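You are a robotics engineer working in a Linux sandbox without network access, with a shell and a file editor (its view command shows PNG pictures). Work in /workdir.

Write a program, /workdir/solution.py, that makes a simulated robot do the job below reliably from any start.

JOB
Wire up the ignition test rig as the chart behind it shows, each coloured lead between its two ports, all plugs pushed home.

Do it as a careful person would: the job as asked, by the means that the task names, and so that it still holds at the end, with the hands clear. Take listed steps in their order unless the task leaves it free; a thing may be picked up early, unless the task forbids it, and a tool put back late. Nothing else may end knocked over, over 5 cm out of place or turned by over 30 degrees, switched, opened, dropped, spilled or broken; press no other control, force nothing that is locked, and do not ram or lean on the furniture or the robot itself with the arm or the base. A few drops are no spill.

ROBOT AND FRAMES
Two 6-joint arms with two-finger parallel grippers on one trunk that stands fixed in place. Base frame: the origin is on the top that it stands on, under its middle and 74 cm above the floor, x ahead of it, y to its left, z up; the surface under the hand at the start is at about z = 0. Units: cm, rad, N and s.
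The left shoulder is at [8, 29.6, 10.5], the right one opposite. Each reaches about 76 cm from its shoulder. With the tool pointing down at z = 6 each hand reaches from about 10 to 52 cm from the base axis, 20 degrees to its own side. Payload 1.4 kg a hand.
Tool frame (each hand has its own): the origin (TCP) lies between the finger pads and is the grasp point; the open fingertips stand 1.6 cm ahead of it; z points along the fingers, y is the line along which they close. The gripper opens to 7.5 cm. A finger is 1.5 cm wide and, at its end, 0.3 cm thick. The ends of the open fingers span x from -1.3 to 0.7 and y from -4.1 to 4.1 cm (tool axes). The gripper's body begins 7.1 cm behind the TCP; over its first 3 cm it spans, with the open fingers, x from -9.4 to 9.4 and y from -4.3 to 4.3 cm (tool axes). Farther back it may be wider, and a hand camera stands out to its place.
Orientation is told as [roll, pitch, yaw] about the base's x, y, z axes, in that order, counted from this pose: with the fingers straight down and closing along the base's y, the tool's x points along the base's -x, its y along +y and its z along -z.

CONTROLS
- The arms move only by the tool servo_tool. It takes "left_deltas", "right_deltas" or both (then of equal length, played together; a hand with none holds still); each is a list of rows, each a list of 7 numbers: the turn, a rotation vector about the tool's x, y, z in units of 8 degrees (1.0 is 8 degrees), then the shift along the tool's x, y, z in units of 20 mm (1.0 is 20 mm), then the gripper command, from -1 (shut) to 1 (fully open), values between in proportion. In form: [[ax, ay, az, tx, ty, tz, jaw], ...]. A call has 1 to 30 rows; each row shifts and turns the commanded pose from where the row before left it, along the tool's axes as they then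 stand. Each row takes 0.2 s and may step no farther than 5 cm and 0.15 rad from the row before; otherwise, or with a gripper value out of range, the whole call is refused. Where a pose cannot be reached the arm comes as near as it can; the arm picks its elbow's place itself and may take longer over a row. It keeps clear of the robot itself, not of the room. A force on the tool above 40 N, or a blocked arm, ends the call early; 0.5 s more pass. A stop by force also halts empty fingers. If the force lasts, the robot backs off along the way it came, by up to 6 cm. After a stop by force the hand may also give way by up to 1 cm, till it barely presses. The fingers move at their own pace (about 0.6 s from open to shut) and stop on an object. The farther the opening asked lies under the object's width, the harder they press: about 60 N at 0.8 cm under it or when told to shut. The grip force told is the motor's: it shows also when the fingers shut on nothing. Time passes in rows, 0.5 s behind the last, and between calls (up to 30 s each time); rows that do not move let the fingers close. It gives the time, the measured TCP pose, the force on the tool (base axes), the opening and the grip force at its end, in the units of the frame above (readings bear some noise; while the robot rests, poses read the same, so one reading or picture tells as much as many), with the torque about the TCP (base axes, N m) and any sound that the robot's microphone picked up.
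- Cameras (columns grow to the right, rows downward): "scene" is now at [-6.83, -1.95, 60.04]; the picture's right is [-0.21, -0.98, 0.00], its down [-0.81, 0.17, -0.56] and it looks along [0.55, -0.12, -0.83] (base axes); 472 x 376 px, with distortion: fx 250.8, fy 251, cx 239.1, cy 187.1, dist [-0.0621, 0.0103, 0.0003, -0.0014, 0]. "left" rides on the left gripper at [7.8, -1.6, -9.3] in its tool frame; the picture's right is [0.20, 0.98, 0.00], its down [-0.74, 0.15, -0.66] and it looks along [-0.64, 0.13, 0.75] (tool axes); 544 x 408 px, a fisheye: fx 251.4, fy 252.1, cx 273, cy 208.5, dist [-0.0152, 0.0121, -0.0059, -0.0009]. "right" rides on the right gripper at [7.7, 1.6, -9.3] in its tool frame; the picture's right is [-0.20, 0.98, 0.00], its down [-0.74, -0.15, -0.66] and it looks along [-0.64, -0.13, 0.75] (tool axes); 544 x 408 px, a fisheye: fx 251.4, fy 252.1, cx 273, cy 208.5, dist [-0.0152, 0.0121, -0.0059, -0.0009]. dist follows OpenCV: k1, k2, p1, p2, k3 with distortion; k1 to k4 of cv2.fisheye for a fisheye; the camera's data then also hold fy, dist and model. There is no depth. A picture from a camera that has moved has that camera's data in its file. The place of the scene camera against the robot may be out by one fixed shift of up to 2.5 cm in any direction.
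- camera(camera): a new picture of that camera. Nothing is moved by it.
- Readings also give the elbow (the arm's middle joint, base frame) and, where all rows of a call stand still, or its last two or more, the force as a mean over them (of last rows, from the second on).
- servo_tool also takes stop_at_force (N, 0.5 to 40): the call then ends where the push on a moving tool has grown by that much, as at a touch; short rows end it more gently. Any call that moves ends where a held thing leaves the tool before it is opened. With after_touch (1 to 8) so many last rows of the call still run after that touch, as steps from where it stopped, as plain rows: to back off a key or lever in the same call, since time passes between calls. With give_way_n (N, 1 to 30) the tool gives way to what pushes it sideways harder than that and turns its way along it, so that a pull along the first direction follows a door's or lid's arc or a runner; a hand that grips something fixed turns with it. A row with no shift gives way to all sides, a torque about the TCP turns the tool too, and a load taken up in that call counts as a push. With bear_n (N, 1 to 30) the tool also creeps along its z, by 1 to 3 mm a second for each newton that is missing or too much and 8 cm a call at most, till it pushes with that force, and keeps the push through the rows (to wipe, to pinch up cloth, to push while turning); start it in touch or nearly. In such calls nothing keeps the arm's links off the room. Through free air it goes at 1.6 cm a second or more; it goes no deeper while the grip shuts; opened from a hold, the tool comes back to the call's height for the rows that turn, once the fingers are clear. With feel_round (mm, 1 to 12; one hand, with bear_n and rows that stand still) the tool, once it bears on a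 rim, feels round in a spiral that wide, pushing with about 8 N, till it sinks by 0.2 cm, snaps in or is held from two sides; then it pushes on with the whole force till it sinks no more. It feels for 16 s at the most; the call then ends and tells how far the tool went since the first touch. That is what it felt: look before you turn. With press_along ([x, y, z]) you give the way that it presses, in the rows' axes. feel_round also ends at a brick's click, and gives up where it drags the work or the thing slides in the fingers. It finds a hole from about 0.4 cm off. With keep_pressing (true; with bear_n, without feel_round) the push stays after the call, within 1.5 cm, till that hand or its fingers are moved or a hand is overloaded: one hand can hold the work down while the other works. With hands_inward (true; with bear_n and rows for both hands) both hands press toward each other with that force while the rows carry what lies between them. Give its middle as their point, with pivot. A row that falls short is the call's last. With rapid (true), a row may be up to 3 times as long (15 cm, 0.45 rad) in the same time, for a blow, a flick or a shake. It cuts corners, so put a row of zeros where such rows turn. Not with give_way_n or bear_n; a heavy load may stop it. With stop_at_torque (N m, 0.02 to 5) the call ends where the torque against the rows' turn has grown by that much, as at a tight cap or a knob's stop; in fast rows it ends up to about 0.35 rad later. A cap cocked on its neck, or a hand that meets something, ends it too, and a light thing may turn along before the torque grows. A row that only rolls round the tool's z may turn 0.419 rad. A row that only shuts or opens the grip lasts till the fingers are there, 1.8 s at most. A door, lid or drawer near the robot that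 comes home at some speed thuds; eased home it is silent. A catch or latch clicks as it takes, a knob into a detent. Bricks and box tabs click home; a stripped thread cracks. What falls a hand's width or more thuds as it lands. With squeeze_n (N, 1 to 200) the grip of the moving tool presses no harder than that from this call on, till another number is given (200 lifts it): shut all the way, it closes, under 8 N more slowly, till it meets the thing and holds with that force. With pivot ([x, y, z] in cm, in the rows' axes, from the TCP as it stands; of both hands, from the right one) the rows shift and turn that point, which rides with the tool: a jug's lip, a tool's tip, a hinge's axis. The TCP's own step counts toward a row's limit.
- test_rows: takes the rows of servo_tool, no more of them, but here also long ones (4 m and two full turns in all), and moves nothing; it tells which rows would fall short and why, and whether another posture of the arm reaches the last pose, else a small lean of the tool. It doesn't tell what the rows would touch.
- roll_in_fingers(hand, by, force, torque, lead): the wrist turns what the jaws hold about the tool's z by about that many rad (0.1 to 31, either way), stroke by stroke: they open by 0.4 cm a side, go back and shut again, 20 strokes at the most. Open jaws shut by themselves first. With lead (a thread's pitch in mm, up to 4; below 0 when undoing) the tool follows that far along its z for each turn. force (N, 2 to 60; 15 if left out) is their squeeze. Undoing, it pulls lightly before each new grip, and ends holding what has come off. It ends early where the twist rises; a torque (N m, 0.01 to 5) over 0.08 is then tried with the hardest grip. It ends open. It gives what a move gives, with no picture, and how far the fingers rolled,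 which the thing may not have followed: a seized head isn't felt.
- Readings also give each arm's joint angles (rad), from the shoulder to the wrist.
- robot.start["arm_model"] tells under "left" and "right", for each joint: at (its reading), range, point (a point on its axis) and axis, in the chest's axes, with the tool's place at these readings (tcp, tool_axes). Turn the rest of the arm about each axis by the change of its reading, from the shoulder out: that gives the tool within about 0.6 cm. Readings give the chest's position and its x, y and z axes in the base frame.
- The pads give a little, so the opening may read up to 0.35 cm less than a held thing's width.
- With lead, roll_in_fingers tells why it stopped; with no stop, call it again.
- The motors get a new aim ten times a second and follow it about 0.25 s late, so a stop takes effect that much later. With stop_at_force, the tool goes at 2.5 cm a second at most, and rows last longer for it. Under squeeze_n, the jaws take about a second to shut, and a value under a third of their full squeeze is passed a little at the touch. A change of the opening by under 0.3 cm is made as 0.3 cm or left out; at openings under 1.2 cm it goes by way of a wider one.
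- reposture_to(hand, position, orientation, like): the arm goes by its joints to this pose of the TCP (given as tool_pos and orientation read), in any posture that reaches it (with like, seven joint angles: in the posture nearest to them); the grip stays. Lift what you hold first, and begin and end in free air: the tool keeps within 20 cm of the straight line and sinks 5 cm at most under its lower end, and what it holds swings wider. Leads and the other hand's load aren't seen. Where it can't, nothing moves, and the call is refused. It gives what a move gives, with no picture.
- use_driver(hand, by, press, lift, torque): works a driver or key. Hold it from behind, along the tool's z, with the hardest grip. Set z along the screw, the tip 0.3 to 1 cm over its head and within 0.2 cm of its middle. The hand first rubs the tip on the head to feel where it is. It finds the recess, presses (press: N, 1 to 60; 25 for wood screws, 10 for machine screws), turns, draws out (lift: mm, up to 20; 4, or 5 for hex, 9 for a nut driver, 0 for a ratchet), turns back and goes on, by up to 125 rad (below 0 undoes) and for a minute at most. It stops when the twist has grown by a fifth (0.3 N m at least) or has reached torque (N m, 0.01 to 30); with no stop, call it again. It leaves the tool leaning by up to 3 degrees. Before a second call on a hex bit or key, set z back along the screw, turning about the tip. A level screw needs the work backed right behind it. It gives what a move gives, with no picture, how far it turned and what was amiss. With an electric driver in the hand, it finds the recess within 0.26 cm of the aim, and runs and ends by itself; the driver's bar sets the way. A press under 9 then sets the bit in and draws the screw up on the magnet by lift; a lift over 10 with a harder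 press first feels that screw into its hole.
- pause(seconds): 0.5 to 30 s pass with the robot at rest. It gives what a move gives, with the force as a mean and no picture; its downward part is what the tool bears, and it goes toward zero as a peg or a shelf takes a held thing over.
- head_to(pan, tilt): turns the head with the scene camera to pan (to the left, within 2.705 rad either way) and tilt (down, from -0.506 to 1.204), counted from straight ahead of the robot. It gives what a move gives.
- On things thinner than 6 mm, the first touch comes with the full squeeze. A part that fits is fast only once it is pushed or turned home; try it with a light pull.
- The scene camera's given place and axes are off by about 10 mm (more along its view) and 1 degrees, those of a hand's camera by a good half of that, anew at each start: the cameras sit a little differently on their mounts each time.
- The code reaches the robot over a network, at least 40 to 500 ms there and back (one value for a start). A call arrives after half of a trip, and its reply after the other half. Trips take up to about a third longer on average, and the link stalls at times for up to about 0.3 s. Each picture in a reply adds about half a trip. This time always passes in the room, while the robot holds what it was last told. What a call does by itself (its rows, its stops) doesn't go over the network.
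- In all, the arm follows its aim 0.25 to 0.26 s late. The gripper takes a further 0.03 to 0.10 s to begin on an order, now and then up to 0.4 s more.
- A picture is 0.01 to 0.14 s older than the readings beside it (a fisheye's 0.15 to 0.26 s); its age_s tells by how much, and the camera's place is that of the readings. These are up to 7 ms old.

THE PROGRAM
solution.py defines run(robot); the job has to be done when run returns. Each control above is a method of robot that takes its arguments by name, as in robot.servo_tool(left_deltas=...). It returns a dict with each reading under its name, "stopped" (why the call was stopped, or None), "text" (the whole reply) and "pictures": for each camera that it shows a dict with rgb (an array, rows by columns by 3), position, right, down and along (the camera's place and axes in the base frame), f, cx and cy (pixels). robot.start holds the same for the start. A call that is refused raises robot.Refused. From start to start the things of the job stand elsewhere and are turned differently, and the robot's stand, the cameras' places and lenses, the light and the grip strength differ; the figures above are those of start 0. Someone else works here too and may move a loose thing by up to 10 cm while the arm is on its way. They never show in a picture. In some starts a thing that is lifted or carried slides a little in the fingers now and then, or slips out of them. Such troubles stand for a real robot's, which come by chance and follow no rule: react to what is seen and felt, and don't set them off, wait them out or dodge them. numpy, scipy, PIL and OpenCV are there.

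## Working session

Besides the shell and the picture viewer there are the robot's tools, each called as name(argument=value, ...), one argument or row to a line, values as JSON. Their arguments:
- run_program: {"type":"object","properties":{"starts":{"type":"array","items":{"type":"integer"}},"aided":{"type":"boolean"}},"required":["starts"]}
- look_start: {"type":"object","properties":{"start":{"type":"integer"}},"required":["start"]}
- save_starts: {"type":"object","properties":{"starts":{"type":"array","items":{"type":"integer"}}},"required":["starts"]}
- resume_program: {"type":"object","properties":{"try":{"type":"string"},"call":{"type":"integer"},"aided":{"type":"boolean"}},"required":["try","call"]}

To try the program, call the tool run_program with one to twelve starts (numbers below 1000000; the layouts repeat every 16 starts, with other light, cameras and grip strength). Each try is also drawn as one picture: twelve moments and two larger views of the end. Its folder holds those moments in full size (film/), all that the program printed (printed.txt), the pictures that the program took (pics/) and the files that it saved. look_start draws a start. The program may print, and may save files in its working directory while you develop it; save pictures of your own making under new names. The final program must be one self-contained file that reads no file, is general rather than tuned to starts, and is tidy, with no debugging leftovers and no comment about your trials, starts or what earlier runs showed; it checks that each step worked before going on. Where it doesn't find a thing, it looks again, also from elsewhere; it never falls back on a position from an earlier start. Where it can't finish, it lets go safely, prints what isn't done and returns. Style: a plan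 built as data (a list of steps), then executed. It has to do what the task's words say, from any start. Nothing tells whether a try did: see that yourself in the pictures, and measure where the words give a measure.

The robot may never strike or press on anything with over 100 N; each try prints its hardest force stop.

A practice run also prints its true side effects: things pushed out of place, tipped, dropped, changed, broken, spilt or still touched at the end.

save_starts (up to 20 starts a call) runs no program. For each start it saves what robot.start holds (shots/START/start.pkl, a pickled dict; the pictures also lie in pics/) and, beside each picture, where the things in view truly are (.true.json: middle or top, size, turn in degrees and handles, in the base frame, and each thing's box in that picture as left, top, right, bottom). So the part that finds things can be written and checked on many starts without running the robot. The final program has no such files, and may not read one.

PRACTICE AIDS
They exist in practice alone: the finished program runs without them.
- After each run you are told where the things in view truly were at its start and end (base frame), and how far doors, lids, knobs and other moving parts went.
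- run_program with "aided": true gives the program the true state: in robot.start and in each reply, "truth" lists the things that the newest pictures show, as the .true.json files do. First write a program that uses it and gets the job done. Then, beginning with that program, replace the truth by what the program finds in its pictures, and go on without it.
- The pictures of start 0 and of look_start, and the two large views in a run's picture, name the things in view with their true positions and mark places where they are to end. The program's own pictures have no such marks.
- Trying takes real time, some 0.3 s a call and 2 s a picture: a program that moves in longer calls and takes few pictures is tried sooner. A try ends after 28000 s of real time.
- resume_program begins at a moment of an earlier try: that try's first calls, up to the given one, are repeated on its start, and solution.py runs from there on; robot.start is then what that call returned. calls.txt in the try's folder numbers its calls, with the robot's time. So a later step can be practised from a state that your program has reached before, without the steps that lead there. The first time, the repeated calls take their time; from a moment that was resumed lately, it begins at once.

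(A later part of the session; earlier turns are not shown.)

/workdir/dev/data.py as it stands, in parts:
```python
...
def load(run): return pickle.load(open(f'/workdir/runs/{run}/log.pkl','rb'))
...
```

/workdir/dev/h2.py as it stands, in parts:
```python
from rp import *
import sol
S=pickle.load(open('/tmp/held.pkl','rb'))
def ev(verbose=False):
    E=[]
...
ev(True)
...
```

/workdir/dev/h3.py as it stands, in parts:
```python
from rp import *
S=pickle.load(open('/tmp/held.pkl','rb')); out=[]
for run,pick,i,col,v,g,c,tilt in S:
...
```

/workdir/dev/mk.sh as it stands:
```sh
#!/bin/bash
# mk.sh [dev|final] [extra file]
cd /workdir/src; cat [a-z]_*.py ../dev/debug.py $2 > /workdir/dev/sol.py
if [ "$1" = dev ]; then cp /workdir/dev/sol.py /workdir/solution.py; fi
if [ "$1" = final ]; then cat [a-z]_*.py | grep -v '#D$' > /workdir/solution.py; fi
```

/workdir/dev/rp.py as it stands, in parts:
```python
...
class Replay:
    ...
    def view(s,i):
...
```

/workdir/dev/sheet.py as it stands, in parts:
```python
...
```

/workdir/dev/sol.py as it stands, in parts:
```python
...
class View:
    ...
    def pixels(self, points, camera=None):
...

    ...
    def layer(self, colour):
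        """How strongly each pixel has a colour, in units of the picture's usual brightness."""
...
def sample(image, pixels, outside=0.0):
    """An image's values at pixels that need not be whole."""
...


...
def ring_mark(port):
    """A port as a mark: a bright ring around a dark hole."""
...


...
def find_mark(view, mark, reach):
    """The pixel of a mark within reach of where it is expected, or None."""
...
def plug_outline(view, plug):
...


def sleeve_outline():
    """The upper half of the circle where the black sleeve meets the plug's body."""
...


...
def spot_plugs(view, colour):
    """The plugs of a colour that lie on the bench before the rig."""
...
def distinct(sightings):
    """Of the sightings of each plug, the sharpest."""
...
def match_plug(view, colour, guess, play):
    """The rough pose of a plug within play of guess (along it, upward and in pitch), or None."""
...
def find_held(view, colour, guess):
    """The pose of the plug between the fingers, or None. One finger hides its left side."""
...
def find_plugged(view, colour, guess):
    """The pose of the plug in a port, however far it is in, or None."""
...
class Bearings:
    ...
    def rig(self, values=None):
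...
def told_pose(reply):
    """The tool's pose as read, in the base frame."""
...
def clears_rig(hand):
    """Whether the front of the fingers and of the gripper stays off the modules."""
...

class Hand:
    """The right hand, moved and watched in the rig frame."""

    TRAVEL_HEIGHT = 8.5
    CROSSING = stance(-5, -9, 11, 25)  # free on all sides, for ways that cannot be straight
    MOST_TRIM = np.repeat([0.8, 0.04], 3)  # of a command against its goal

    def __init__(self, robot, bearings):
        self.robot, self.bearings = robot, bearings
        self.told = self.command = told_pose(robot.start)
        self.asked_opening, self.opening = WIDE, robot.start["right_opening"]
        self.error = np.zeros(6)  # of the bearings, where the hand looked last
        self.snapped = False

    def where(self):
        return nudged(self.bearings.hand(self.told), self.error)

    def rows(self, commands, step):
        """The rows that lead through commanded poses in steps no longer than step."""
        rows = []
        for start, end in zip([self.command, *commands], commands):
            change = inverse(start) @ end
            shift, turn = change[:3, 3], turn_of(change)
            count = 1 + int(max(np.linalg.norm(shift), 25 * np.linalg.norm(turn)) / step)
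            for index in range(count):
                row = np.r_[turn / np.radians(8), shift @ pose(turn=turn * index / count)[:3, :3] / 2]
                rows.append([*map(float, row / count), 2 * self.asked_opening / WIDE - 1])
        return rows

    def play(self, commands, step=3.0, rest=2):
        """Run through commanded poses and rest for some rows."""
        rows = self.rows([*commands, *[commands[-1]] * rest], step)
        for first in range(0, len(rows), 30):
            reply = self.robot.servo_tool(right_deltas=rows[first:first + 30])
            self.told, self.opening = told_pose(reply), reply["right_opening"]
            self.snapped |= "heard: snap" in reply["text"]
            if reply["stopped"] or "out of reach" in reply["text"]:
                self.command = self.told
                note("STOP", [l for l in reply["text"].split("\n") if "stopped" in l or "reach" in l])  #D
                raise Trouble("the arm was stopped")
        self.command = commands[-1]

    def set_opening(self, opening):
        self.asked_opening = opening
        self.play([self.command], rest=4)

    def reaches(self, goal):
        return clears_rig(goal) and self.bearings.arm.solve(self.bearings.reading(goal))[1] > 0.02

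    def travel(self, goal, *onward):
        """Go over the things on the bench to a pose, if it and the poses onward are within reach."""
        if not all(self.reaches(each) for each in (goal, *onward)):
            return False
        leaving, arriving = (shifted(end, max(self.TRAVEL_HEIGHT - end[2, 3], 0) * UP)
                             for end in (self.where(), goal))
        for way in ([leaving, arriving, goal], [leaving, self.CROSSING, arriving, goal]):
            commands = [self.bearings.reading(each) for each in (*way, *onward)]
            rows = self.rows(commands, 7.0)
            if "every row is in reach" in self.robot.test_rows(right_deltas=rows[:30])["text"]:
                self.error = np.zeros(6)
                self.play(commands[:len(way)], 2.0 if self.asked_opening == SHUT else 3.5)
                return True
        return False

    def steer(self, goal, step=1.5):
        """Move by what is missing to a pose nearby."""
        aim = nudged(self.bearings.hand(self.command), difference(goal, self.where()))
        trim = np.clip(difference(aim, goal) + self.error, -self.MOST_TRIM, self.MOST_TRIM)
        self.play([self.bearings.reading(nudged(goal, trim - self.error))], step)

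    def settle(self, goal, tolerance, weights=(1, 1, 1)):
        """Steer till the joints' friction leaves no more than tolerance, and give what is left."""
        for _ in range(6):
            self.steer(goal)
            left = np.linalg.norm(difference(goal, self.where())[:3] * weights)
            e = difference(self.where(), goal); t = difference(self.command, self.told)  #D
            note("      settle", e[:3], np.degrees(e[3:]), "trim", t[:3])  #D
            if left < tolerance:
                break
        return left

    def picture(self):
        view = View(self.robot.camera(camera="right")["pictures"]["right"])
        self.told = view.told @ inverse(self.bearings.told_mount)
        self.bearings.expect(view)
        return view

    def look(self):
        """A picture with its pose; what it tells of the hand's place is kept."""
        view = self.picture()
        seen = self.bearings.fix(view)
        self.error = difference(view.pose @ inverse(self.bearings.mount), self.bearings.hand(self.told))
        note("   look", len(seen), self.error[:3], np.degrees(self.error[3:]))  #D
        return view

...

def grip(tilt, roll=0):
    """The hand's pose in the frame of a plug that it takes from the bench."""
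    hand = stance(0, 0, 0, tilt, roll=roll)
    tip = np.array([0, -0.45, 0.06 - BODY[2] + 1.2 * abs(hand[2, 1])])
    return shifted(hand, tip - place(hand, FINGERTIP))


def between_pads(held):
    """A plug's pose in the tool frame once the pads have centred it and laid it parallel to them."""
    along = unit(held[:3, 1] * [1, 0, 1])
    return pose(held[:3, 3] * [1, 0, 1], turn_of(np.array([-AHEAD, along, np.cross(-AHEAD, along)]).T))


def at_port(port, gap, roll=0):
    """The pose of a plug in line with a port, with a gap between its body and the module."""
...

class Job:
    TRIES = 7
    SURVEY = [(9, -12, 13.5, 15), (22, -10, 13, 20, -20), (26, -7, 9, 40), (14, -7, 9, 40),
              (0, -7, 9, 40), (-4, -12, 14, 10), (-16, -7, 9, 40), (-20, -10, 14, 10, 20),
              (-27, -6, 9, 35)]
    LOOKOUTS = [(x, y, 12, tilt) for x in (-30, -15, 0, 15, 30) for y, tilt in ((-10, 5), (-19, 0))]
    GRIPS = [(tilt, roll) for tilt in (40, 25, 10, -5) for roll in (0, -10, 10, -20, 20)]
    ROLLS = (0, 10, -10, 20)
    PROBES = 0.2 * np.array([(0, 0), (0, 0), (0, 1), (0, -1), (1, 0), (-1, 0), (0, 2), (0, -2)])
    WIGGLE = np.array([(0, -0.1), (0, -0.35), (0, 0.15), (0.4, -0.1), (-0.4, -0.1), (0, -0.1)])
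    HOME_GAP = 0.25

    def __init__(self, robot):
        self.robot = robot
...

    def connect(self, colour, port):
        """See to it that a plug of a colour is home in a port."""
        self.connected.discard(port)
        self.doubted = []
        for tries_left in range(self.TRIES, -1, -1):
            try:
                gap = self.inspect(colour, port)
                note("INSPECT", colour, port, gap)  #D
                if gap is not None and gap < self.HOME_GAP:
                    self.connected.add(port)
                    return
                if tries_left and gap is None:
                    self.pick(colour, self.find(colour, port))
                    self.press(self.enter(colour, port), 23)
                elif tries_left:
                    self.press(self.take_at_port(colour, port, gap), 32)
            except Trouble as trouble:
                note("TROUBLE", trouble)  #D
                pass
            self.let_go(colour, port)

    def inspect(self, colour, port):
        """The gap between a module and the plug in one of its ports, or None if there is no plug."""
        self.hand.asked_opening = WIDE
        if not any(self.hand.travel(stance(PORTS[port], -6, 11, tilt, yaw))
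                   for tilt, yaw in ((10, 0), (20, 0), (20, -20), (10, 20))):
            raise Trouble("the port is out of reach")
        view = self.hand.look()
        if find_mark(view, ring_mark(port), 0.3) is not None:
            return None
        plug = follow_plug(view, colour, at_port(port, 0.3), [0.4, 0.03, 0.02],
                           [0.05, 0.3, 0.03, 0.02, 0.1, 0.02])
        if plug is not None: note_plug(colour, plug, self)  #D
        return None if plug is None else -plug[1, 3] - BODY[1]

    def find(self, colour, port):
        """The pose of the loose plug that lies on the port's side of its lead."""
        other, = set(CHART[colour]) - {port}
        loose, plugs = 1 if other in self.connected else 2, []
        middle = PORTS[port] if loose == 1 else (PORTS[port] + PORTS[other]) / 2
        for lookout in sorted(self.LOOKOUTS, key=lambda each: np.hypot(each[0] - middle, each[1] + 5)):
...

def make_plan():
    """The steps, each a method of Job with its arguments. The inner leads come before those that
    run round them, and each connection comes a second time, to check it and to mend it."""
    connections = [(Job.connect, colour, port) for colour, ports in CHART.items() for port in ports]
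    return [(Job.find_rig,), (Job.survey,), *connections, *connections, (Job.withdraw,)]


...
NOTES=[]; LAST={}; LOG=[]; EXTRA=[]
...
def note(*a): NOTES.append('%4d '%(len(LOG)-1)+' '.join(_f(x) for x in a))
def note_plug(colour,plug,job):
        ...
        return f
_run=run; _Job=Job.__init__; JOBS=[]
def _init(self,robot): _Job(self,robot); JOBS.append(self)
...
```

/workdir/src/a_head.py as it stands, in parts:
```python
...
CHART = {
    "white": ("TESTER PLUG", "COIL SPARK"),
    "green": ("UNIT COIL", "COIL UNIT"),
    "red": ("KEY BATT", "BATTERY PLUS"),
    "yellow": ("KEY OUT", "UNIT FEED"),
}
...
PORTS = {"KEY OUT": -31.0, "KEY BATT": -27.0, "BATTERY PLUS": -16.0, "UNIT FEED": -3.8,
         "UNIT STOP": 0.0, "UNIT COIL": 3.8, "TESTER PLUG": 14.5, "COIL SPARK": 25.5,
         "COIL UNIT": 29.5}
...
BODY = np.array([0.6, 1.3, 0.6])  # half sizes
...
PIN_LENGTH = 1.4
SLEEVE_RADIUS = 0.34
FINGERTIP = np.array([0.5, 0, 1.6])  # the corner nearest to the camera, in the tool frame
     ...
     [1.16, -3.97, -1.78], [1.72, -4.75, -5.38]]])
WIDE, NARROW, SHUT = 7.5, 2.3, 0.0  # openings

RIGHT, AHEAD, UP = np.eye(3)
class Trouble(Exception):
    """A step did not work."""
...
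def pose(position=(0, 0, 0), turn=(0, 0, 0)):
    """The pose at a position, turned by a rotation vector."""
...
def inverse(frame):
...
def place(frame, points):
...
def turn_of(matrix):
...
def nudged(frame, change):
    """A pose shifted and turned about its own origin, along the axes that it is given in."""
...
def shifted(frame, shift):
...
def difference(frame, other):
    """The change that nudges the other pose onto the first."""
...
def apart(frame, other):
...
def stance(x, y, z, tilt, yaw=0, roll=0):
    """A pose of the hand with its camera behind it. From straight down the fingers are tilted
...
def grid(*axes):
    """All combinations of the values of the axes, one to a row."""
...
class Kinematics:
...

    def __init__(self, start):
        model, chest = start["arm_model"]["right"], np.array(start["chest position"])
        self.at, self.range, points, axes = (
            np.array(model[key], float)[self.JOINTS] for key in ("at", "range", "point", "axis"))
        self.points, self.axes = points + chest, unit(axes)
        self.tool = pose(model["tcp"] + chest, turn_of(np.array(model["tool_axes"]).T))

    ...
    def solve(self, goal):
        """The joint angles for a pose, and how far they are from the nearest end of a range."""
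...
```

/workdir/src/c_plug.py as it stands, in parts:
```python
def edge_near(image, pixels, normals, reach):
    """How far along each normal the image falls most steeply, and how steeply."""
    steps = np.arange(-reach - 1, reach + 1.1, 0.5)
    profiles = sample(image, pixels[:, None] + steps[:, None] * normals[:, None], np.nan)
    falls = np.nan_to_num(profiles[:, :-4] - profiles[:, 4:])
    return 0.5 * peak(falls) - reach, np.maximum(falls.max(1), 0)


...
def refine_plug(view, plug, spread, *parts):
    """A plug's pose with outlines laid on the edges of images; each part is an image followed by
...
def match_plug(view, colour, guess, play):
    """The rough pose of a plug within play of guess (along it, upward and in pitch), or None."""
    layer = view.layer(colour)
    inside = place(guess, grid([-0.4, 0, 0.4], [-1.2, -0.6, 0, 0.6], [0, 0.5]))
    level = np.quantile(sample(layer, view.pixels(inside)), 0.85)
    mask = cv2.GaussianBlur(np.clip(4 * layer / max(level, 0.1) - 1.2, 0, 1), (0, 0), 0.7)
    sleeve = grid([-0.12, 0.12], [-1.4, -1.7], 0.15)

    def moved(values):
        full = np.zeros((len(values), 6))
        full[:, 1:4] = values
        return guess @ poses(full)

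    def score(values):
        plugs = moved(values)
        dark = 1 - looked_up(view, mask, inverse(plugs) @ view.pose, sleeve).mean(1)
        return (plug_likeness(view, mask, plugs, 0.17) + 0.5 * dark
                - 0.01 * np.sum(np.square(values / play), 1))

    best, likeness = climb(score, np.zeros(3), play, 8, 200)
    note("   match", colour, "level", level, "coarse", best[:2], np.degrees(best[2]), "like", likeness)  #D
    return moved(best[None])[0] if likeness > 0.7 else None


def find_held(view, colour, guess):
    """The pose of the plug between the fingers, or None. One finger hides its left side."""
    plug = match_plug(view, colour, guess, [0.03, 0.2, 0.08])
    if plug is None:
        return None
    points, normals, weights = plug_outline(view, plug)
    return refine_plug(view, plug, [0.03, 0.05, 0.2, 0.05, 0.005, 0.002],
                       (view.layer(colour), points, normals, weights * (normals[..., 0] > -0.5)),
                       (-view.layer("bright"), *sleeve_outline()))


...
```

View /workdir/view/s1.png

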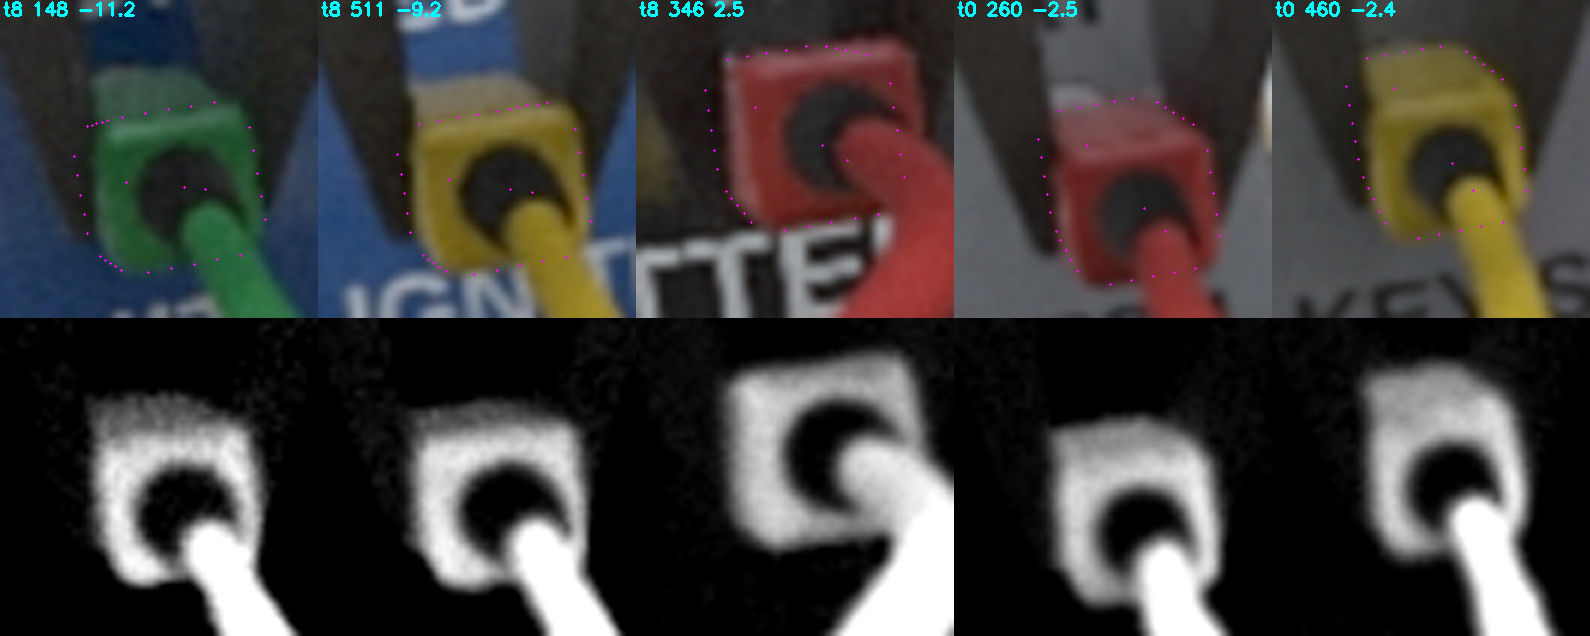

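```bash
cd /workdir/src; python3 - <<'E'
def sub(f,a,b):
    s=open(f).read(); assert s.count(a)==1,(f,a,s.count(a)); open(f,'w').write(s.replace(a,b))
sub('c_plug.py','''    """How far along each normal the image falls most steeply, and how steeply."""
    steps = np.arange(-reach - 1, reach + 1.1, 0.5)
    profiles = sample(image, pixels[:, None] + steps[:, None] * normals[:, None], np.nan)
    falls = np.nan_to_num(profiles[:, :-4] - profiles[:, 4:])
''','''    """How far along each normal the image falls most steeply, and how steeply. In an image with
    colours any change counts."""
    lines = pixels[:, None] + np.arange(-reach - 1, reach + 1.1, 0.5)[:, None] * normals[:, None]
    profiles = np.array([sample(plane, lines, np.nan) for plane in cv2.split(image)])
    falls = np.nan_to_num(profiles[..., :-4] - profiles[..., 4:])
    falls = falls[0] if len(falls) == 1 else np.linalg.norm(falls, axis=0)
''')
sub('c_plug.py','''    mask = cv2.GaussianBlur(np.clip(4 * layer / max(level, 0.1) - 1.2, 0, 1), (0, 0), 0.7)
''','''    least = 0.3 if colour == "white" else 0.1
    mask = np.clip(5 * (cv2.GaussianBlur(layer, (0, 0), 0.7) / max(level, 0.1) - least), 0, 1)
''')
sub('c_plug.py','''    return refine_plug(view, plug, [0.03, 0.05, 0.2, 0.05, 0.005, 0.002],
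                       (view.layer(colour), points, normals, weights * (normals[..., 0] > -0.5)),
''','''    top = normals[..., 2] > 0.3
    return refine_plug(view, plug, [0.03, 0.05, 0.2, 0.05, 0.005, 0.002],
                       (view.rgb, points, normals, weights * top),
                       (view.layer(colour), points, normals, weights * ~top * (normals[..., 0] > -0.5)),
''')
E
cd ../dev; ./mk.sh; python3 h2.py | head -50; python3 h3.py
```

```text
pick col | dx dy dz dpitch | zerr pitcherr guesspitcherr tiperr | sd
[[ 36.     0.    -0.    -0.01  -0.01  -0.87   0.05  -0.92  -0.06   0.01   0.01   0.31]
 [ 72.     0.     0.02  -0.02  -0.04   0.21   0.02   0.1   -0.11   0.02   0.02   0.88]
 [108.     1.     0.02  -0.03  -0.01  -0.75   0.07  -0.4    0.35   0.06   0.02   0.84]
 [160.     2.     0.04  -0.05  -0.19  -2.19   0.04  -1.4    0.79  -0.02   0.02   0.78]
 [289.     2.     0.02  -0.02  -0.04  -2.54   0.07  -1.69   0.85  -0.     0.01   0.53]
 [332.     2.     0.05  -0.07  -0.11  -4.19   0.02  -0.23   3.96   0.01   0.01   0.33]
 [444.     3.     0.01  -0.02   0.25  -0.37   0.1   -0.74  -0.37   0.07   0.03   1.24]
 [481.     3.     0.02  -0.03  -0.06  -0.81   0.03  -0.82  -0.01  -0.     0.01   0.32]
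 [ 87.     0.     0.02  -0.03  -0.01  -0.76   0.01  -0.88  -0.12  -0.03   0.     0.22]
 [130.     1.    -0.    -0.01   0.01  -1.06   0.05  -1.28  -0.22  -0.01   0.     0.35]
 [335.     2.     0.04  -0.04   0.25  -5.03  -0.06   2.37   7.39   0.05   0.     0.  ]
 [362.     2.     0.04  -0.07  -0.12  -1.7    0.03  -1.03   0.67  -0.02   0.01   0.24]
 [499.     3.     0.04  -0.05  -0.05  -2.23   0.01  -0.4    1.84  -0.     0.01   0.67]]
[ 0.03 -0.04 -0.01 -1.71  0.03 -0.56  1.15  0.01] [0.02 0.02 0.12 1.46 0.04 0.97 2.12 0.03]
r 0.31
[ 0.02 -0.04 -0.   -2.13  0.04 -0.98  1.15 -0.  ] [0.02 0.02 0.12 1.27 0.04 1.21 2.12 0.03]
r 0.37
[ 0.03 -0.03 -0.02 -1.08  0.03  0.07  1.15  0.03] [0.02 0.02 0.13 1.69 0.04 0.77 2.12 0.03]
round 0.1
[ 0.02 -0.03 -0.02 -2.08  0.03 -0.93  1.15 -0.01] [0.02 0.02 0.12 1.47 0.04 0.87 2.12 0.03]
round 0.2
[ 0.03 -0.04 -0.   -1.3   0.04 -0.15  1.15  0.04] [0.02 0.02 0.12 1.53 0.04 1.   2.12 0.04]
round 0.25
[ 0.04 -0.05  0.01 -0.94  0.05  0.21  1.15  0.06] [0.02 0.02 0.12 1.58 0.04 1.01 2.12 0.04]
```

View /workdir/view/s1.png

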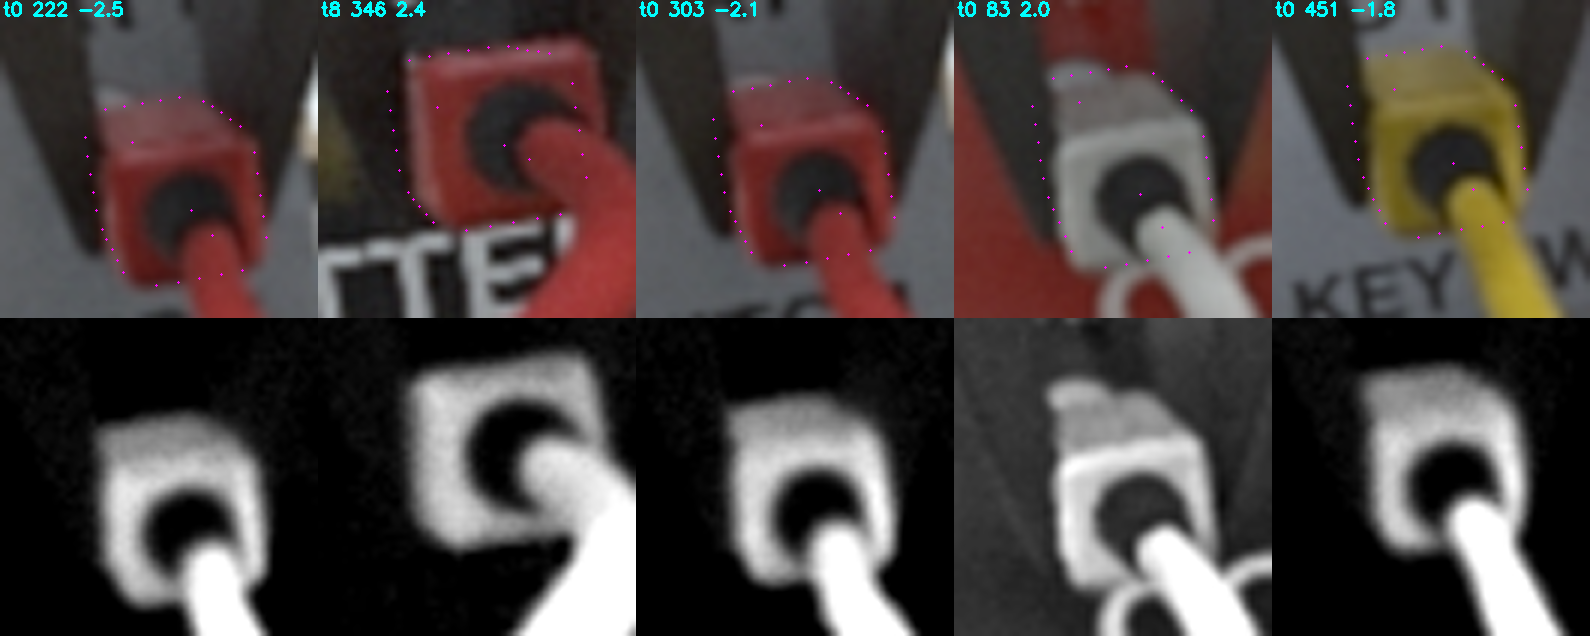

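```bash
cd /workdir/dev; sed -i 's/^SLEEVE_RADIUS = 0.34/SLEEVE_RADIUS = 0.37/' ../src/a_head.py; ./mk.sh; cat > h4.py <<'E'
from rp import *
S=pickle.load(open('/tmp/held.pkl','rb')); E=[]
for run,pick,i,col,v,g,c,tilt in S:
    p=match_plug(v,col,g,[0.4,0.2,0.08]); like=float(sol.NOTES[-1].split()[-1]); a0=(inverse(g)@p)[1,3]
    q=p; points,normals,weights=plug_outline(v,q); top=normals[...,2]>.3
    q=refine_plug(v,q,[0.03,0.5,0.2,0.05,0.005,0.002],(v.rgb,points,normals,weights*top),(v.layer(col),points,normals,weights*~top*(normals[...,0]>-.5)),(-v.layer('bright'),*sleeve_outline()))
    off=0.2 if run.endswith('t0') else 0.35
    E.append([pick,list(CHART).index(col),like,a0,(inverse(g)@q)[1,3],c[1]-off-place(g,0.2*AHEAD)[1]])
E=np.array(E); K=list(dict.fromkeys(E[:,0]))
print(np.array([np.r_[E[E[:,0]==k].mean(0),E[E[:,0]==k].std(0)[3:5]] for k in K]))
E
python3 h4.py | head -20; python3 - <<'E'
from rp import *
R=Replay('013_start8')
for i in range(395,424):
    n,kw,rep=R.L[i]
    if n=='test_rows': print(i,len(kw['right_deltas']),rep['text'][:150].split('\n')[0])
print([n for n in R.notes if n and 395<int(n.split()[0])<424 and 'cand' in n])
E
```

```text
[[ 36.     0.     1.11  -0.19  -0.03   0.15   0.11   0.1 ]
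 [ 72.     0.     1.05  -0.32  -0.22  -0.23   0.31   0.05]
 [108.     1.     1.32  -0.59  -0.23  -0.16   0.02   0.03]
 [160.     2.     1.25  -0.62  -0.34  -0.23   0.09   0.03]
 [289.     2.     1.25  -0.52  -0.16  -0.08   0.12   0.02]
 [332.     2.     1.26  -0.5   -0.49  -0.33   0.1    0.04]
 [444.     3.     1.27  -0.45  -0.13  -0.1    0.07   0.02]
 [481.     3.     1.31  -0.6   -0.31  -0.17   0.01   0.03]
 [ 87.     0.     1.04  -0.16  -0.23  -0.09   0.08   0.04]
 [130.     1.     1.2   -0.27  -0.02   0.38   0.01   0.02]
 [335.     2.     1.07  -0.22  -1.1   -0.61   0.     0.  ]
 [362.     2.     1.23  -0.44  -0.35   0.24   0.17   0.03]
 [499.     3.     1.22  -0.73  -0.47   0.08   0.03   0.03]]
395 5 every row is in reach
398 5 every row is in reach
401 6 right hand would fall short: row 4, 5, 6 (row 4: the arm would meet the robot's body; short by 1.3 cm and 0.105 rad; no clear posture reaches the last
402 12 right hand would fall short: row 10, 11, 12 (row 10: the arm would meet the robot's body; short by 1.5 cm and 0.017 rad; no clear posture reaches the 
403 6 right hand would fall short: row 4, 5, 6 (row 4: the arm would meet the robot's body; short by 1.9 cm and 0.157 rad; no clear posture reaches the last
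404 12 right hand would fall short: row 10, 11, 12 (row 10: the arm would meet the robot's body; short by 2.5 cm and 0.017 rad; no clear posture reaches the 
405 6 right hand would fall short: row 4, 5, 6 (row 4: the arm would meet the robot's body; short by 0.7 cm and 0.052 rad; no clear posture reaches the last
406 12 right hand would fall short: row 10, 11, 12 (row 10: the arm would meet the robot's body; short by 0.8 cm and 0.017 rad; no clear posture reaches the 
407 6 right hand would fall short: row 4, 5, 6 (row 4: the arm would meet the robot's body; short by 2.5 cm and 0.227 rad; no clear posture reaches the last
408 12 right hand would fall short: row 10, 11, 12 (row 10: the arm would meet the robot's body; short by 3.1 cm and 0.035 rad; no clear posture reaches the 
409 6 right hand would fall short: row 5, 6 (row 5: the arm would meet the robot's body; short by 1.6 cm and 0.0 rad; no clear posture reaches the last pose
410 12 right hand would fall short: row 11, 12 (row 11: the arm would meet the robot's body; short by 1.6 cm and 0.0 rad; no clear posture reaches the last p
411 5 right hand would fall short: row 3, 4, 5 (row 3: the arm would meet the robot's body; short by 1.3 cm and 0.07 rad; no clear posture reaches the last 
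412 12 right hand would fall short: row 10, 11, 12 (row 10: the arm would meet the robot's body; short by 1.4 cm and 0.0 rad; no clear posture reaches the la
413 5 right hand would fall short: row 3, 4, 5 (row 3: the arm would meet the robot's body; short by 2.4 cm and 0.122 rad; no clear posture reaches the last
414 12 right hand would fall short: row 10, 11, 12 (row 10: the arm would meet the robot's body; short by 2.6 cm and 0.017 rad; no clear posture reaches the 
415 5 right hand would fall short: row 4, 5 (row 4: the arm would meet the robot's body; short by 1.7 cm and 0.0 rad; no clear posture reaches the last pose
416 12 right hand would fall short: row 11, 12 (row 11: the arm would meet the robot's body; short by 1.9 cm and 0.0 rad; no clear posture reaches the last p
417 5 right hand would fall short: row 3, 4, 5 (row 3: the arm would meet the robot's body; short by 3.2 cm and 0.192 rad; no clear posture reaches the last
418 12 right hand would fall short: row 10, 11, 12 (row 10: the arm would meet the robot's body; short by 3.8 cm and 0.035 rad; no clear posture reaches the 
419 5 right hand would fall short: row 5 (row 5: the arm would meet the robot's body; short by 3.7 cm and 0.0 rad; no clear posture reaches the last pose fr
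420 12 right hand would fall short: row 12 (row 12: the arm would meet the robot's body; short by 3.6 cm and 0.0 rad; no clear posture reaches the last pose 
421 5 right hand would fall short: row 3, 4, 5 (row 3: the arm would meet the robot's body; short by 3.5 cm and 0.14 rad; no clear posture reaches the last 
422 12 right hand would fall short: row 10, 11, 12 (row 10: the arm would meet the robot's body; short by 4.1 cm and 0.035 rad; no clear posture reaches the 
423 3 every row is in reach
[' 397    cand yellow [-7.18 -6.15] 0.89 0.96 [1.55 0.00]', ' 397    cand yellow [-35.37 -6.43] -1.32 0.80 [0.11 0.29]', ' 400    cand yellow [-36.37 -6.32] 2.94 0.97 [1.56 -0.37]', ' 400    cand yellow [-7.61 -6.48] 33.86 0.89 [0.34 0.17]']
```

```bash
cd /workdir/src; python3 - <<'E'
def sub(f,a,b):
    s=open(f).read(); assert s.count(a)==1,(f,a,s.count(a)); open(f,'w').write(s.replace(a,b))
sub('a_head.py','7.5, 2.3, 0.0','7.5, 2.5, 0.0')
sub('c_plug.py','[0.03, 0.05, 0.2, 0.05, 0.005, 0.002]','[0.03, 0.12, 0.2, 0.05, 0.005, 0.002]')
s=open('e_hand.py').read()
i=s.index('class Hand:')
s=s[:i]+'''class Hand:
    """The right hand, moved and watched in the rig frame."""

    TRAVEL_HEIGHT = 8.5
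    CROSSING = stance(-5, -9, 11, 25)  # free on all sides, for ways that cannot be straight
    MOST_TRIM = np.repeat([0.9, 0.04], 3)  # of a command against its goal

    def __init__(self, robot, bearings):
        self.robot, self.bearings = robot, bearings
        self.told = self.command = told_pose(robot.start)
        self.asked_opening, self.opening = WIDE, robot.start["right_opening"]
        self.error = np.zeros(6)  # of the bearings, where the hand looked last
        self.sag = np.zeros(3)  # from the tool to its command, where the hand settled last
        self.snapped = False

    def where(self):
        return nudged(self.bearings.hand(self.told), self.error)

    def rows(self, commands, step):
        """The rows that lead through commanded poses in steps no longer than step."""
        rows = []
        for start, end in zip([self.command, *commands], commands):
            change = inverse(start) @ end
            shift, turn = change[:3, 3], turn_of(change)
            count = 1 + int(max(np.linalg.norm(shift), 25 * np.linalg.norm(turn)) / step)
            for index in range(count):
                row = np.r_[turn / np.radians(8), shift @ pose(turn=turn * index / count)[:3, :3] / 2]
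                rows.append([*map(float, row / count), 2 * self.asked_opening / WIDE - 1])
        return rows

    def servo(self, rows, **options):
        """Run rows, and tell whether the tool stopped at a touch that was asked for."""
        reply = self.robot.servo_tool(right_deltas=rows, **options)
        self.told, self.opening = told_pose(reply), reply["right_opening"]
        self.snapped |= "snap" in str(reply.get("heard"))
        touched = "lies on the row's line" in reply["text"]
        if (reply["stopped"] and not touched) or "out of reach" in reply["text"]:
            self.command = self.told
            note("STOP", [l for l in reply["text"].split("\\n") if "stopped" in l or "reach" in l])  #D
            raise Trouble("the arm was stopped")
        return touched

    def play(self, commands, step=3.0, rest=2):
        """Run through commanded poses and rest for some rows."""
        rows = self.rows([*commands, *[commands[-1]] * rest], step)
        for first in range(0, len(rows), 30):
            self.servo(rows[first:first + 30])
        self.command = commands[-1]

    def set_opening(self, opening, shift=(0, 0, 0)):
        self.asked_opening = opening
        self.play([shifted(self.command, shift)], rest=4)

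    def reaches(self, goal):
        return clears_rig(goal) and self.bearings.arm.solve(self.bearings.reading(goal))[1] > 0.02

    def travel(self, goal, *onward):
        """Go over the things on the bench to a pose, if it and the poses onward are within reach."""
        if not all(self.reaches(each) for each in (goal, *onward)):
            return False
        leaving, arriving = (shifted(end, max(self.TRAVEL_HEIGHT - end[2, 3], 0) * UP)
                             for end in (self.where(), goal))
        for way in ([leaving, arriving, goal], [leaving, self.CROSSING, arriving, goal]):
            commands = [self.bearings.reading(each) for each in (*way, *onward)]
            verdict = self.robot.test_rows(right_deltas=self.rows(commands, 7.0)[:30])["text"]
            if "every row is in reach" in verdict:
                self.error = np.zeros(6)
                self.play(commands[:len(way)], 2.0 if self.asked_opening == SHUT else 3.5)
                return True
            if "no clear posture" in verdict:
                break
        return False

    def steer(self, goal, step=1.5):
        """Move by what is missing to a pose nearby."""
        aim = nudged(self.bearings.hand(self.command), difference(goal, self.where()))
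        trim = np.clip(difference(aim, goal) + self.error, -self.MOST_TRIM, self.MOST_TRIM)
        self.play([self.bearings.reading(nudged(goal, trim - self.error))], step)

    def settle(self, goal, tolerance, weights=(1, 1, 1)):
        """Steer in free air till the joints' friction leaves no more than tolerance."""
        for _ in range(6):
            self.steer(goal)
            e = difference(self.where(), goal); t = difference(self.command, self.told)  #D
            note("      settle", e[:3], np.degrees(e[3:]), "trim", t[:3])  #D
            if np.linalg.norm(difference(goal, self.where())[:3] * weights) < tolerance:
                break
        self.sag = difference(self.command, self.told)[:3]

    def touch_down(self, height):
        """Sink till the hand rests lightly at about a height, and tell how far above it that is."""
        for force in (4, 8):
            end = shifted(self.command, (height - 0.5 - self.where()[2, 3]) * UP)
            if self.servo(self.rows([end], 0.2)[:30], stop_at_force=force):
                end[2, 3] = self.told[2, 3]
            self.command = end
            left = self.where()[2, 3] - height
            note("      touch", force, left, LAST["stopped"], LAST["right_wrist_force"])  #D
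            self.play([shifted(end, (self.told[2, 3] + self.sag[2] + 0.08 - end[2, 3]) * UP)])
            if left < 0.3:
                break
        return left

    def push(self, goal, force, offsets):
        """Press toward the rig with a force, in line with a pose but for offsets across and up."""
        commands = []
        for across, up in offsets:
            aim = shifted(goal, (across, self.where()[1, 3] - goal[1, 3], up))
            reading = self.bearings.reading(nudged(aim, -self.error))
            pushing = self.bearings.arm.pushing(reading, force * self.bearings.rig()[:3, 1])
            commands += [shifted(pushing, self.sag)] * 3
        self.play(commands, 1.5, 0)
        e = difference(self.where(), goal); note("   push", force, self.snapped, e[:3], np.degrees(e[3:]), self.opening, LAST.get("right_wrist_force"))  #D

'''+s[s.index('    def picture(self):'):]
open('e_hand.py','w').write(s)

s=open('f_job.py').read()
s=s.replace(s[s.index('def grip('):s.index('def between_pads')],'''def grip(tilt, roll=0, yaw=0):
    """The hand's pose in the frame of a plug that it takes from the bench."""
    hand = stance(0, 0, 0, tilt, yaw, roll)
    lower_finger = (NARROW / 2 + 0.2) * abs(hand[2, 1])
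    return shifted(hand, (0, -0.45, 0.06 - BODY[2] + lower_finger) - place(hand, FINGERTIP))


def tilt_of(held):
    """By how many degrees the fingers lean forward when a plug held in them is level."""
    return np.degrees(np.arctan2(held[2, 1], -held[2, 2]))


''')
s=s.replace(s[s.index('    LOOKOUTS ='):s.index('    def __init__')],'''    LOOKOUTS = grid([-30, -15, 0, 12, 24], [-10, -22])
    GRIPS = sorted(grid([40, 25, 10, -5, -20], [0, -10, 10, -20, 20, -30, 30], [0, 20, -20]),
                   key=lambda each: (40 - each[0]) / 20 + (each[1] / 14) ** 2 + abs(each[2]) / 14)
    ROLLS = (0, 10, -10, 20)
    PROBES = 0.2 * np.array([(0, 0), (0, 0), (0, 1), (0, -1), (1, 0), (-1, 0)])
    WIGGLE = np.array([(0, -0.1), (0, -0.35), (0, 0.15), (0.4, -0.1), (-0.4, -0.1), (0, -0.1)])
    HOME_GAP = 0.25

''')
s=s.replace(s[s.index('    def connect('):s.index('def make_plan')],'''    def connect(self, colour, port):
        """See to it that a plug of a colour is home in a port."""
        self.connected.discard(port)
        self.doubted = []
        for tries_left in range(self.TRIES, -1, -1):
            try:
                self.let_go(port)
                gap = self.inspect(colour, port)
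                note("INSPECT", colour, port, gap)  #D
                if gap is not None and gap < self.HOME_GAP:
                    self.connected.add(port)
                    return
                if tries_left and gap is None:
                    self.pick(colour, self.find(colour, port))
                    self.press(self.enter(colour, port), (11, 14, 17, 20, 23, 23))
                elif tries_left:
                    self.press(self.take_at_port(colour, port, gap), (8, 14, 19, 23, 27, 31, 31))
            except Trouble as trouble:
                note("TROUBLE", trouble)  #D
                print(f"{colour} to {port}: {trouble}")

    def inspect(self, colour, port):
        """The gap between a module and the plug in one of its ports, or None if there is no plug."""
        self.hand.asked_opening = WIDE
        x = PORTS[port]
        if not any(self.hand.travel(stance(*each)) for each in (
                (x, -6, 11, 10), (x - 2, -7, 11, 20, -20), (x - 7, -8, 11, 20, -30), (x - 3, -7, 9, 35))):
            raise Trouble("the port is out of reach")
        view = self.hand.look()
        if find_mark(view, ring_mark(port), 0.3) is not None:
            return None
        plug = find_plugged(view, colour, at_port(port, 0.3))
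        if plug is not None: note_plug(colour, plug, self)  #D
        return None if plug is None else gap_of(plug)

    def find(self, colour, port):
        """The pose of the loose plug that lies on the port's side of its lead."""
        other, = set(CHART[colour]) - {port}
        loose, plugs, sure = 1 if other in self.connected else 2, [], []
        middle = PORTS[port] if loose == 1 else (PORTS[port] + PORTS[other]) / 2
        for x, y in sorted(self.LOOKOUTS, key=lambda each: np.hypot(each[0] - middle, each[1] + 5)):
            if any(self.hand.travel(stance(x, y, *each)) for each in ((12, 5), (11, 20), (11, 20, -30))):
                plugs = distinct(plugs + spot_plugs(self.hand.look(), colour))
            else:  #D
                note("lookout skip", x, y)  #D
            sure = [each for each in plugs if all(apart(each.pose, gone) > 1.5 for gone in self.doubted)]
            if len(sure) >= loose:
                break
        if not plugs:
            raise Trouble("no plug is seen")
        return max(sure or plugs, key=lambda each: each.pose[0, 3] * (PORTS[port] - PORTS[other])).pose

    def pick(self, colour, plug):
        """Take a plug from the bench, at the tilt for plugging it in if the arm can."""
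        hand = self.hand
        hand.asked_opening = NARROW
        for angles in self.GRIPS:
            grasp = grip(*angles)
            if hand.travel(shifted(plug @ grasp, 4.5 * UP), shifted(plug @ grasp, -0.5 * UP)):
                break
        else:
            raise Trouble("the plug is out of reach")
        note("PICK", colour, plug[:2, 3], np.degrees(turn_of(plug)[2]), "grip", angles.astype(int))  #D
        plug = self.confirm(colour, plug)
        note_plug(colour, plug, self)  #D
        hand.settle(shifted(plug @ grasp, 1.6 * UP), 0.15)
        if hand.touch_down((plug @ grasp)[2, 3]) > 0.8:
            raise Trouble("something is under the fingers")
        self.close_on(plug, sink=(NARROW / 2 - BODY[0]) * abs(grasp[2, 1]))

    def confirm(self, colour, plug):
        """The exact pose of a plug that the hand hovers over, if it still lies there."""
        for rise in (0, 3):
            if rise:
                self.hand.steer(shifted(self.hand.where(), rise * UP))
            for each in spot_plugs(self.hand.look(), colour):
                if apart(each.pose, plug) < 2 and each.pose[:3, 1] @ plug[:3, 1] > 0.9:
                    return each.pose
        self.doubted.append(plug)
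        raise Trouble("the plug is gone")

    def close_on(self, plug, sink=0.0):
        """Shut the fingers on a plug; rolled fingers sink meanwhile, to stay down on the bench."""
        self.hand.set_opening(SHUT, -sink * UP)
        self.held = between_pads(inverse(self.hand.where()) @ plug)
        note("closed", self.hand.opening)  #D
        if not self.holds_plug():
            raise Trouble("the fingers did not get the plug")

    def holds_plug(self):
        return self.hand.asked_opening == SHUT and abs(self.hand.opening - 2 * BODY[0] + 0.1) < 0.25

    def watch(self, colour):
        """Look how the plug sits in the fingers now, and give its pose."""
        view = self.hand.look()
        hand = self.hand.where()
        plug = find_held(view, colour, hand @ between_pads(self.held))
        if plug is None or not self.holds_plug():
            raise Trouble("the plug has slipped")
        self.held = inverse(hand) @ plug
        note_plug(colour, plug, self)  #D
        return plug

    def well_held(self):
        """Whether the fingers hold the plug firmly and will stay off the module when it is home."""
        _, along, height = place(inverse(self.held), FINGERTIP)
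        note("   held", tilt_of(self.held), along, height)  #D
        return 34 < tilt_of(self.held) < 56 and -1.1 < along < 0.25 and height < -0.05

    def enter(self, colour, port):
        """Bring the pin into a port as far as it goes easily, and give the plug's pose at home."""
        hand = self.hand
        if not self.well_held():
            raise Trouble("the plug has to be taken anew")
        for roll in self.ROLLS:
            home = at_port(port, 0, roll)
            goal = home @ inverse(self.held)
            if hand.travel(shifted(goal, (0, -4, 1)), goal):
                break
        else:
            raise Trouble("the port is out of reach")
        self.watch(colour)
        hand.snapped = False
        for across, up in self.PROBES:
            def before(gap):
                return shifted(home, (across, -gap, up)) @ inverse(self.held)

            note("probe", across, up)  #D
            hand.steer(before(PIN_LENGTH + 1.2))
            for margin, tolerance in ((0.7, 0.08), (0.4, 0.05)):
                if not self.well_held():
                    raise Trouble("the plug has slid in the fingers")
                hand.settle(before(PIN_LENGTH + margin), tolerance, (1, 0, 1))
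                self.watch(colour)
            hand.settle(before(PIN_LENGTH + 0.2), 0.05, (1, 0, 1))
            for depth in (0.2, 0.6):
                hand.steer(before(PIN_LENGTH - depth))
                e = difference(hand.where(), before(PIN_LENGTH - depth)); note("      in", depth, e[:3], np.degrees(e[3:]))  #D
            for force in (4, 8):
                hand.push(before(0), force, self.WIGGLE * force / 8)
            if hand.snapped or gap_of(self.watch(colour)) < PIN_LENGTH - 0.35:
                return home
            hand.push(before(0), 0, [(0, 0)])
        hand.steer(shifted(hand.where(), -2 * AHEAD))
        raise Trouble("the pin does not find the port")

    def take_at_port(self, colour, port, gap):
        """Take hold of a plug that is not yet home, with the wrist low for a harder push."""
        hand = self.hand
        hand.asked_opening = NARROW
        for roll in self.ROLLS:
            plug = at_port(port, gap, roll)
            if hand.travel(shifted(plug @ grip(52), 3 * UP), plug @ grip(52)):
                break
        else:
            raise Trouble("the port is out of reach")
        hand.look()
        hand.settle(plug @ grip(52), 0.1)
        hand.snapped = False
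        self.close_on(plug)
        return at_port(port, 0, roll)

    def press(self, home, forces):
        """Push the plug in harder and harder, wiggling it, till it has snapped home."""
        goal = home @ inverse(self.held)
        for force in forces:
            seating = self.hand.snapped
            self.hand.push(goal, force, self.WIGGLE)
            if seating:
                break
        self.hand.push(goal, 0, [(0, 0)])

    def let_go(self, port):
        """Leave what the fingers hold in its port or on the bench, and lift the hand off it."""
        hand, held = self.hand, self.held
        self.held = None
        if held is not None and self.holds_plug() and gap_of(hand.where() @ held) > PIN_LENGTH - 0.3:
            self.lay_down(held, port)
        if hand.asked_opening == SHUT:
            hand.set_opening(NARROW)
        here = hand.where()
        if here[2, 3] < hand.TRAVEL_HEIGHT - 1:
            hand.steer(shifted(here, 2 * UP))
            hand.steer(shifted(here, (0, min(0, -5 - here[1, 3]), hand.TRAVEL_HEIGHT - here[2, 3])), 3)

    def lay_down(self, held, port):
        """Lay the plug near its port, pointing at the rig, where it is easy to take."""
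        hand, tilt = self.hand, np.clip(tilt_of(held), -5, 40)
        taken = [PORTS[each] for each in self.connected]
        spots = sorted(grid(PORTS[port] + np.arange(-9, 10, 1.5), [-8, -10]), key=lambda spot: (
            any(abs(spot[0] - x) < 3 for x in taken), abs(spot[0] - PORTS[port]) - spot[1]))
        for x, y in spots:
            goal = stance(x, y, 0, tilt)
            lowest = np.vstack([FINGERTIP, place(held, grid(0, [-BODY[1], BODY[1]], -BODY[2]))])
            goal = shifted(goal, -place(goal, lowest)[:, 2].min() * UP)
            if hand.travel(shifted(goal, 2 * UP), goal, pose((x - 1, y + 1, BODY[2])) @ grip(40)):
                note("LAY", x, y, tilt)  #D
                hand.look()
                hand.settle(shifted(goal, 1.2 * UP), 0.3)
                hand.touch_down(goal[2, 3])
                return
        hand.touch_down(2.0)

    def withdraw(self):
        """Let go and take the hand well away from the leads."""
        self.let_go("UNIT STOP")
        self.hand.asked_opening = WIDE
        if not self.hand.travel(stance(0, -12, 13, 10)):
            self.hand.steer(shifted(self.hand.where(), 3 * UP))


''')
s=s.replace('''class Job:
''','''def gap_of(plug):
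    return -plug[1, 3] - BODY[1]


class Job:
''')
open('f_job.py','w').write(s)
sub('../dev/debug.py','''_run=run;''','''_print=print
def print(*a):
    if ' to ' in str(a[0]) and not str(a[0]).startswith('Not'): return
    _print(*a)
_run=run;''')
E
cd ../dev; cat > x1.py <<'E'
_plan=make_plan
def make_plan(): return _plan()[:10]+_plan()[-1:]
Job.TRIES=4
E
./mk.sh dev /workdir/dev/x1.py; python3 -c "
import sol; print([tuple(map(int,g)) for g in sol.Job.GRIPS[:24]]); print(sol.tilt_of(sol.inverse(sol.grip(40))))"
cat > sm.py <<'E'
import sys,re,glob
for d in sorted(sum([glob.glob(f'/workdir/runs/{a}') for a in sys.argv[1:]],[]),key=lambda d:(d.split('/')[-1][:3],int(d.split('start')[1]))):
    out=[]; cur=None; last=None
    for l in open(d+'/notes.txt'):
        w=l.split()
        if len(w)<2: continue
        if w[1]=='INSPECT':
            key=w[2][0]+':'+w[4]
            if key!=cur: out.append('\n   '+key if w[-1]=='None' or cur is None or 1 else key); cur=key
            if w[-1]!='None': out.append('gap='+w[-1])
        elif w[1]=='PICK': out.append('@%s pick(%s)'%(w[0],re.sub(r'\.\d+|[\[\]]','',' '.join(w[3:])).replace(' grip 40 0 0','').replace('  ',' ')))
        elif w[1]=='TROUBLE': out.append('!%s:%s'%(w[0],' '.join(w[2:])))
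        elif w[1]=='STOP': out.append('STOP'+' '.join(w[2:])[20:110])
        elif w[1]=='LAY': out.append('lay(%s,%s)'%(w[2],w[3]))
        elif w[1]=='probe': out.append('p')
        elif w[1]=='push':
            if w[3]=='True' and last!='True': out.append('snap'+w[2])
            last=w[3]
    lines=' '.join(out).split('\n')
    clean=[re.fullmatch(r'\s*\w:\w+ (@\d+ pick\([-\d ]+\) p snap(\d+) )?gap=(-?0.[01]\d)\s*',x) for x in lines[1:]]
    print(d.split('/')[-1],'clean:',' '.join('%s/%s'%(m[2],m[3]) for m in clean if m and m[2]))
    for x,m in zip(lines[1:],clean):
        if not m: print(x[:600])
E
```

```text
[(40, 0, 0), (40, -10, 0), (40, 10, 0), (25, 0, 0), (25, -10, 0), (25, 10, 0), (40, 0, 20), (40, 0, -20), (10, 0, 0), (40, -10, 20), (40, -10, -20), (40, 10, 20), (40, 10, -20), (10, -10, 0), (10, 10, 0), (40, -20, 0), (40, 20, 0), (25, 0, 20), (25, 0, -20), (-5, 0, 0), (25, -10, 20), (25, -10, -20), (25, 10, 20), (25, 10, -20)]
40.0
```

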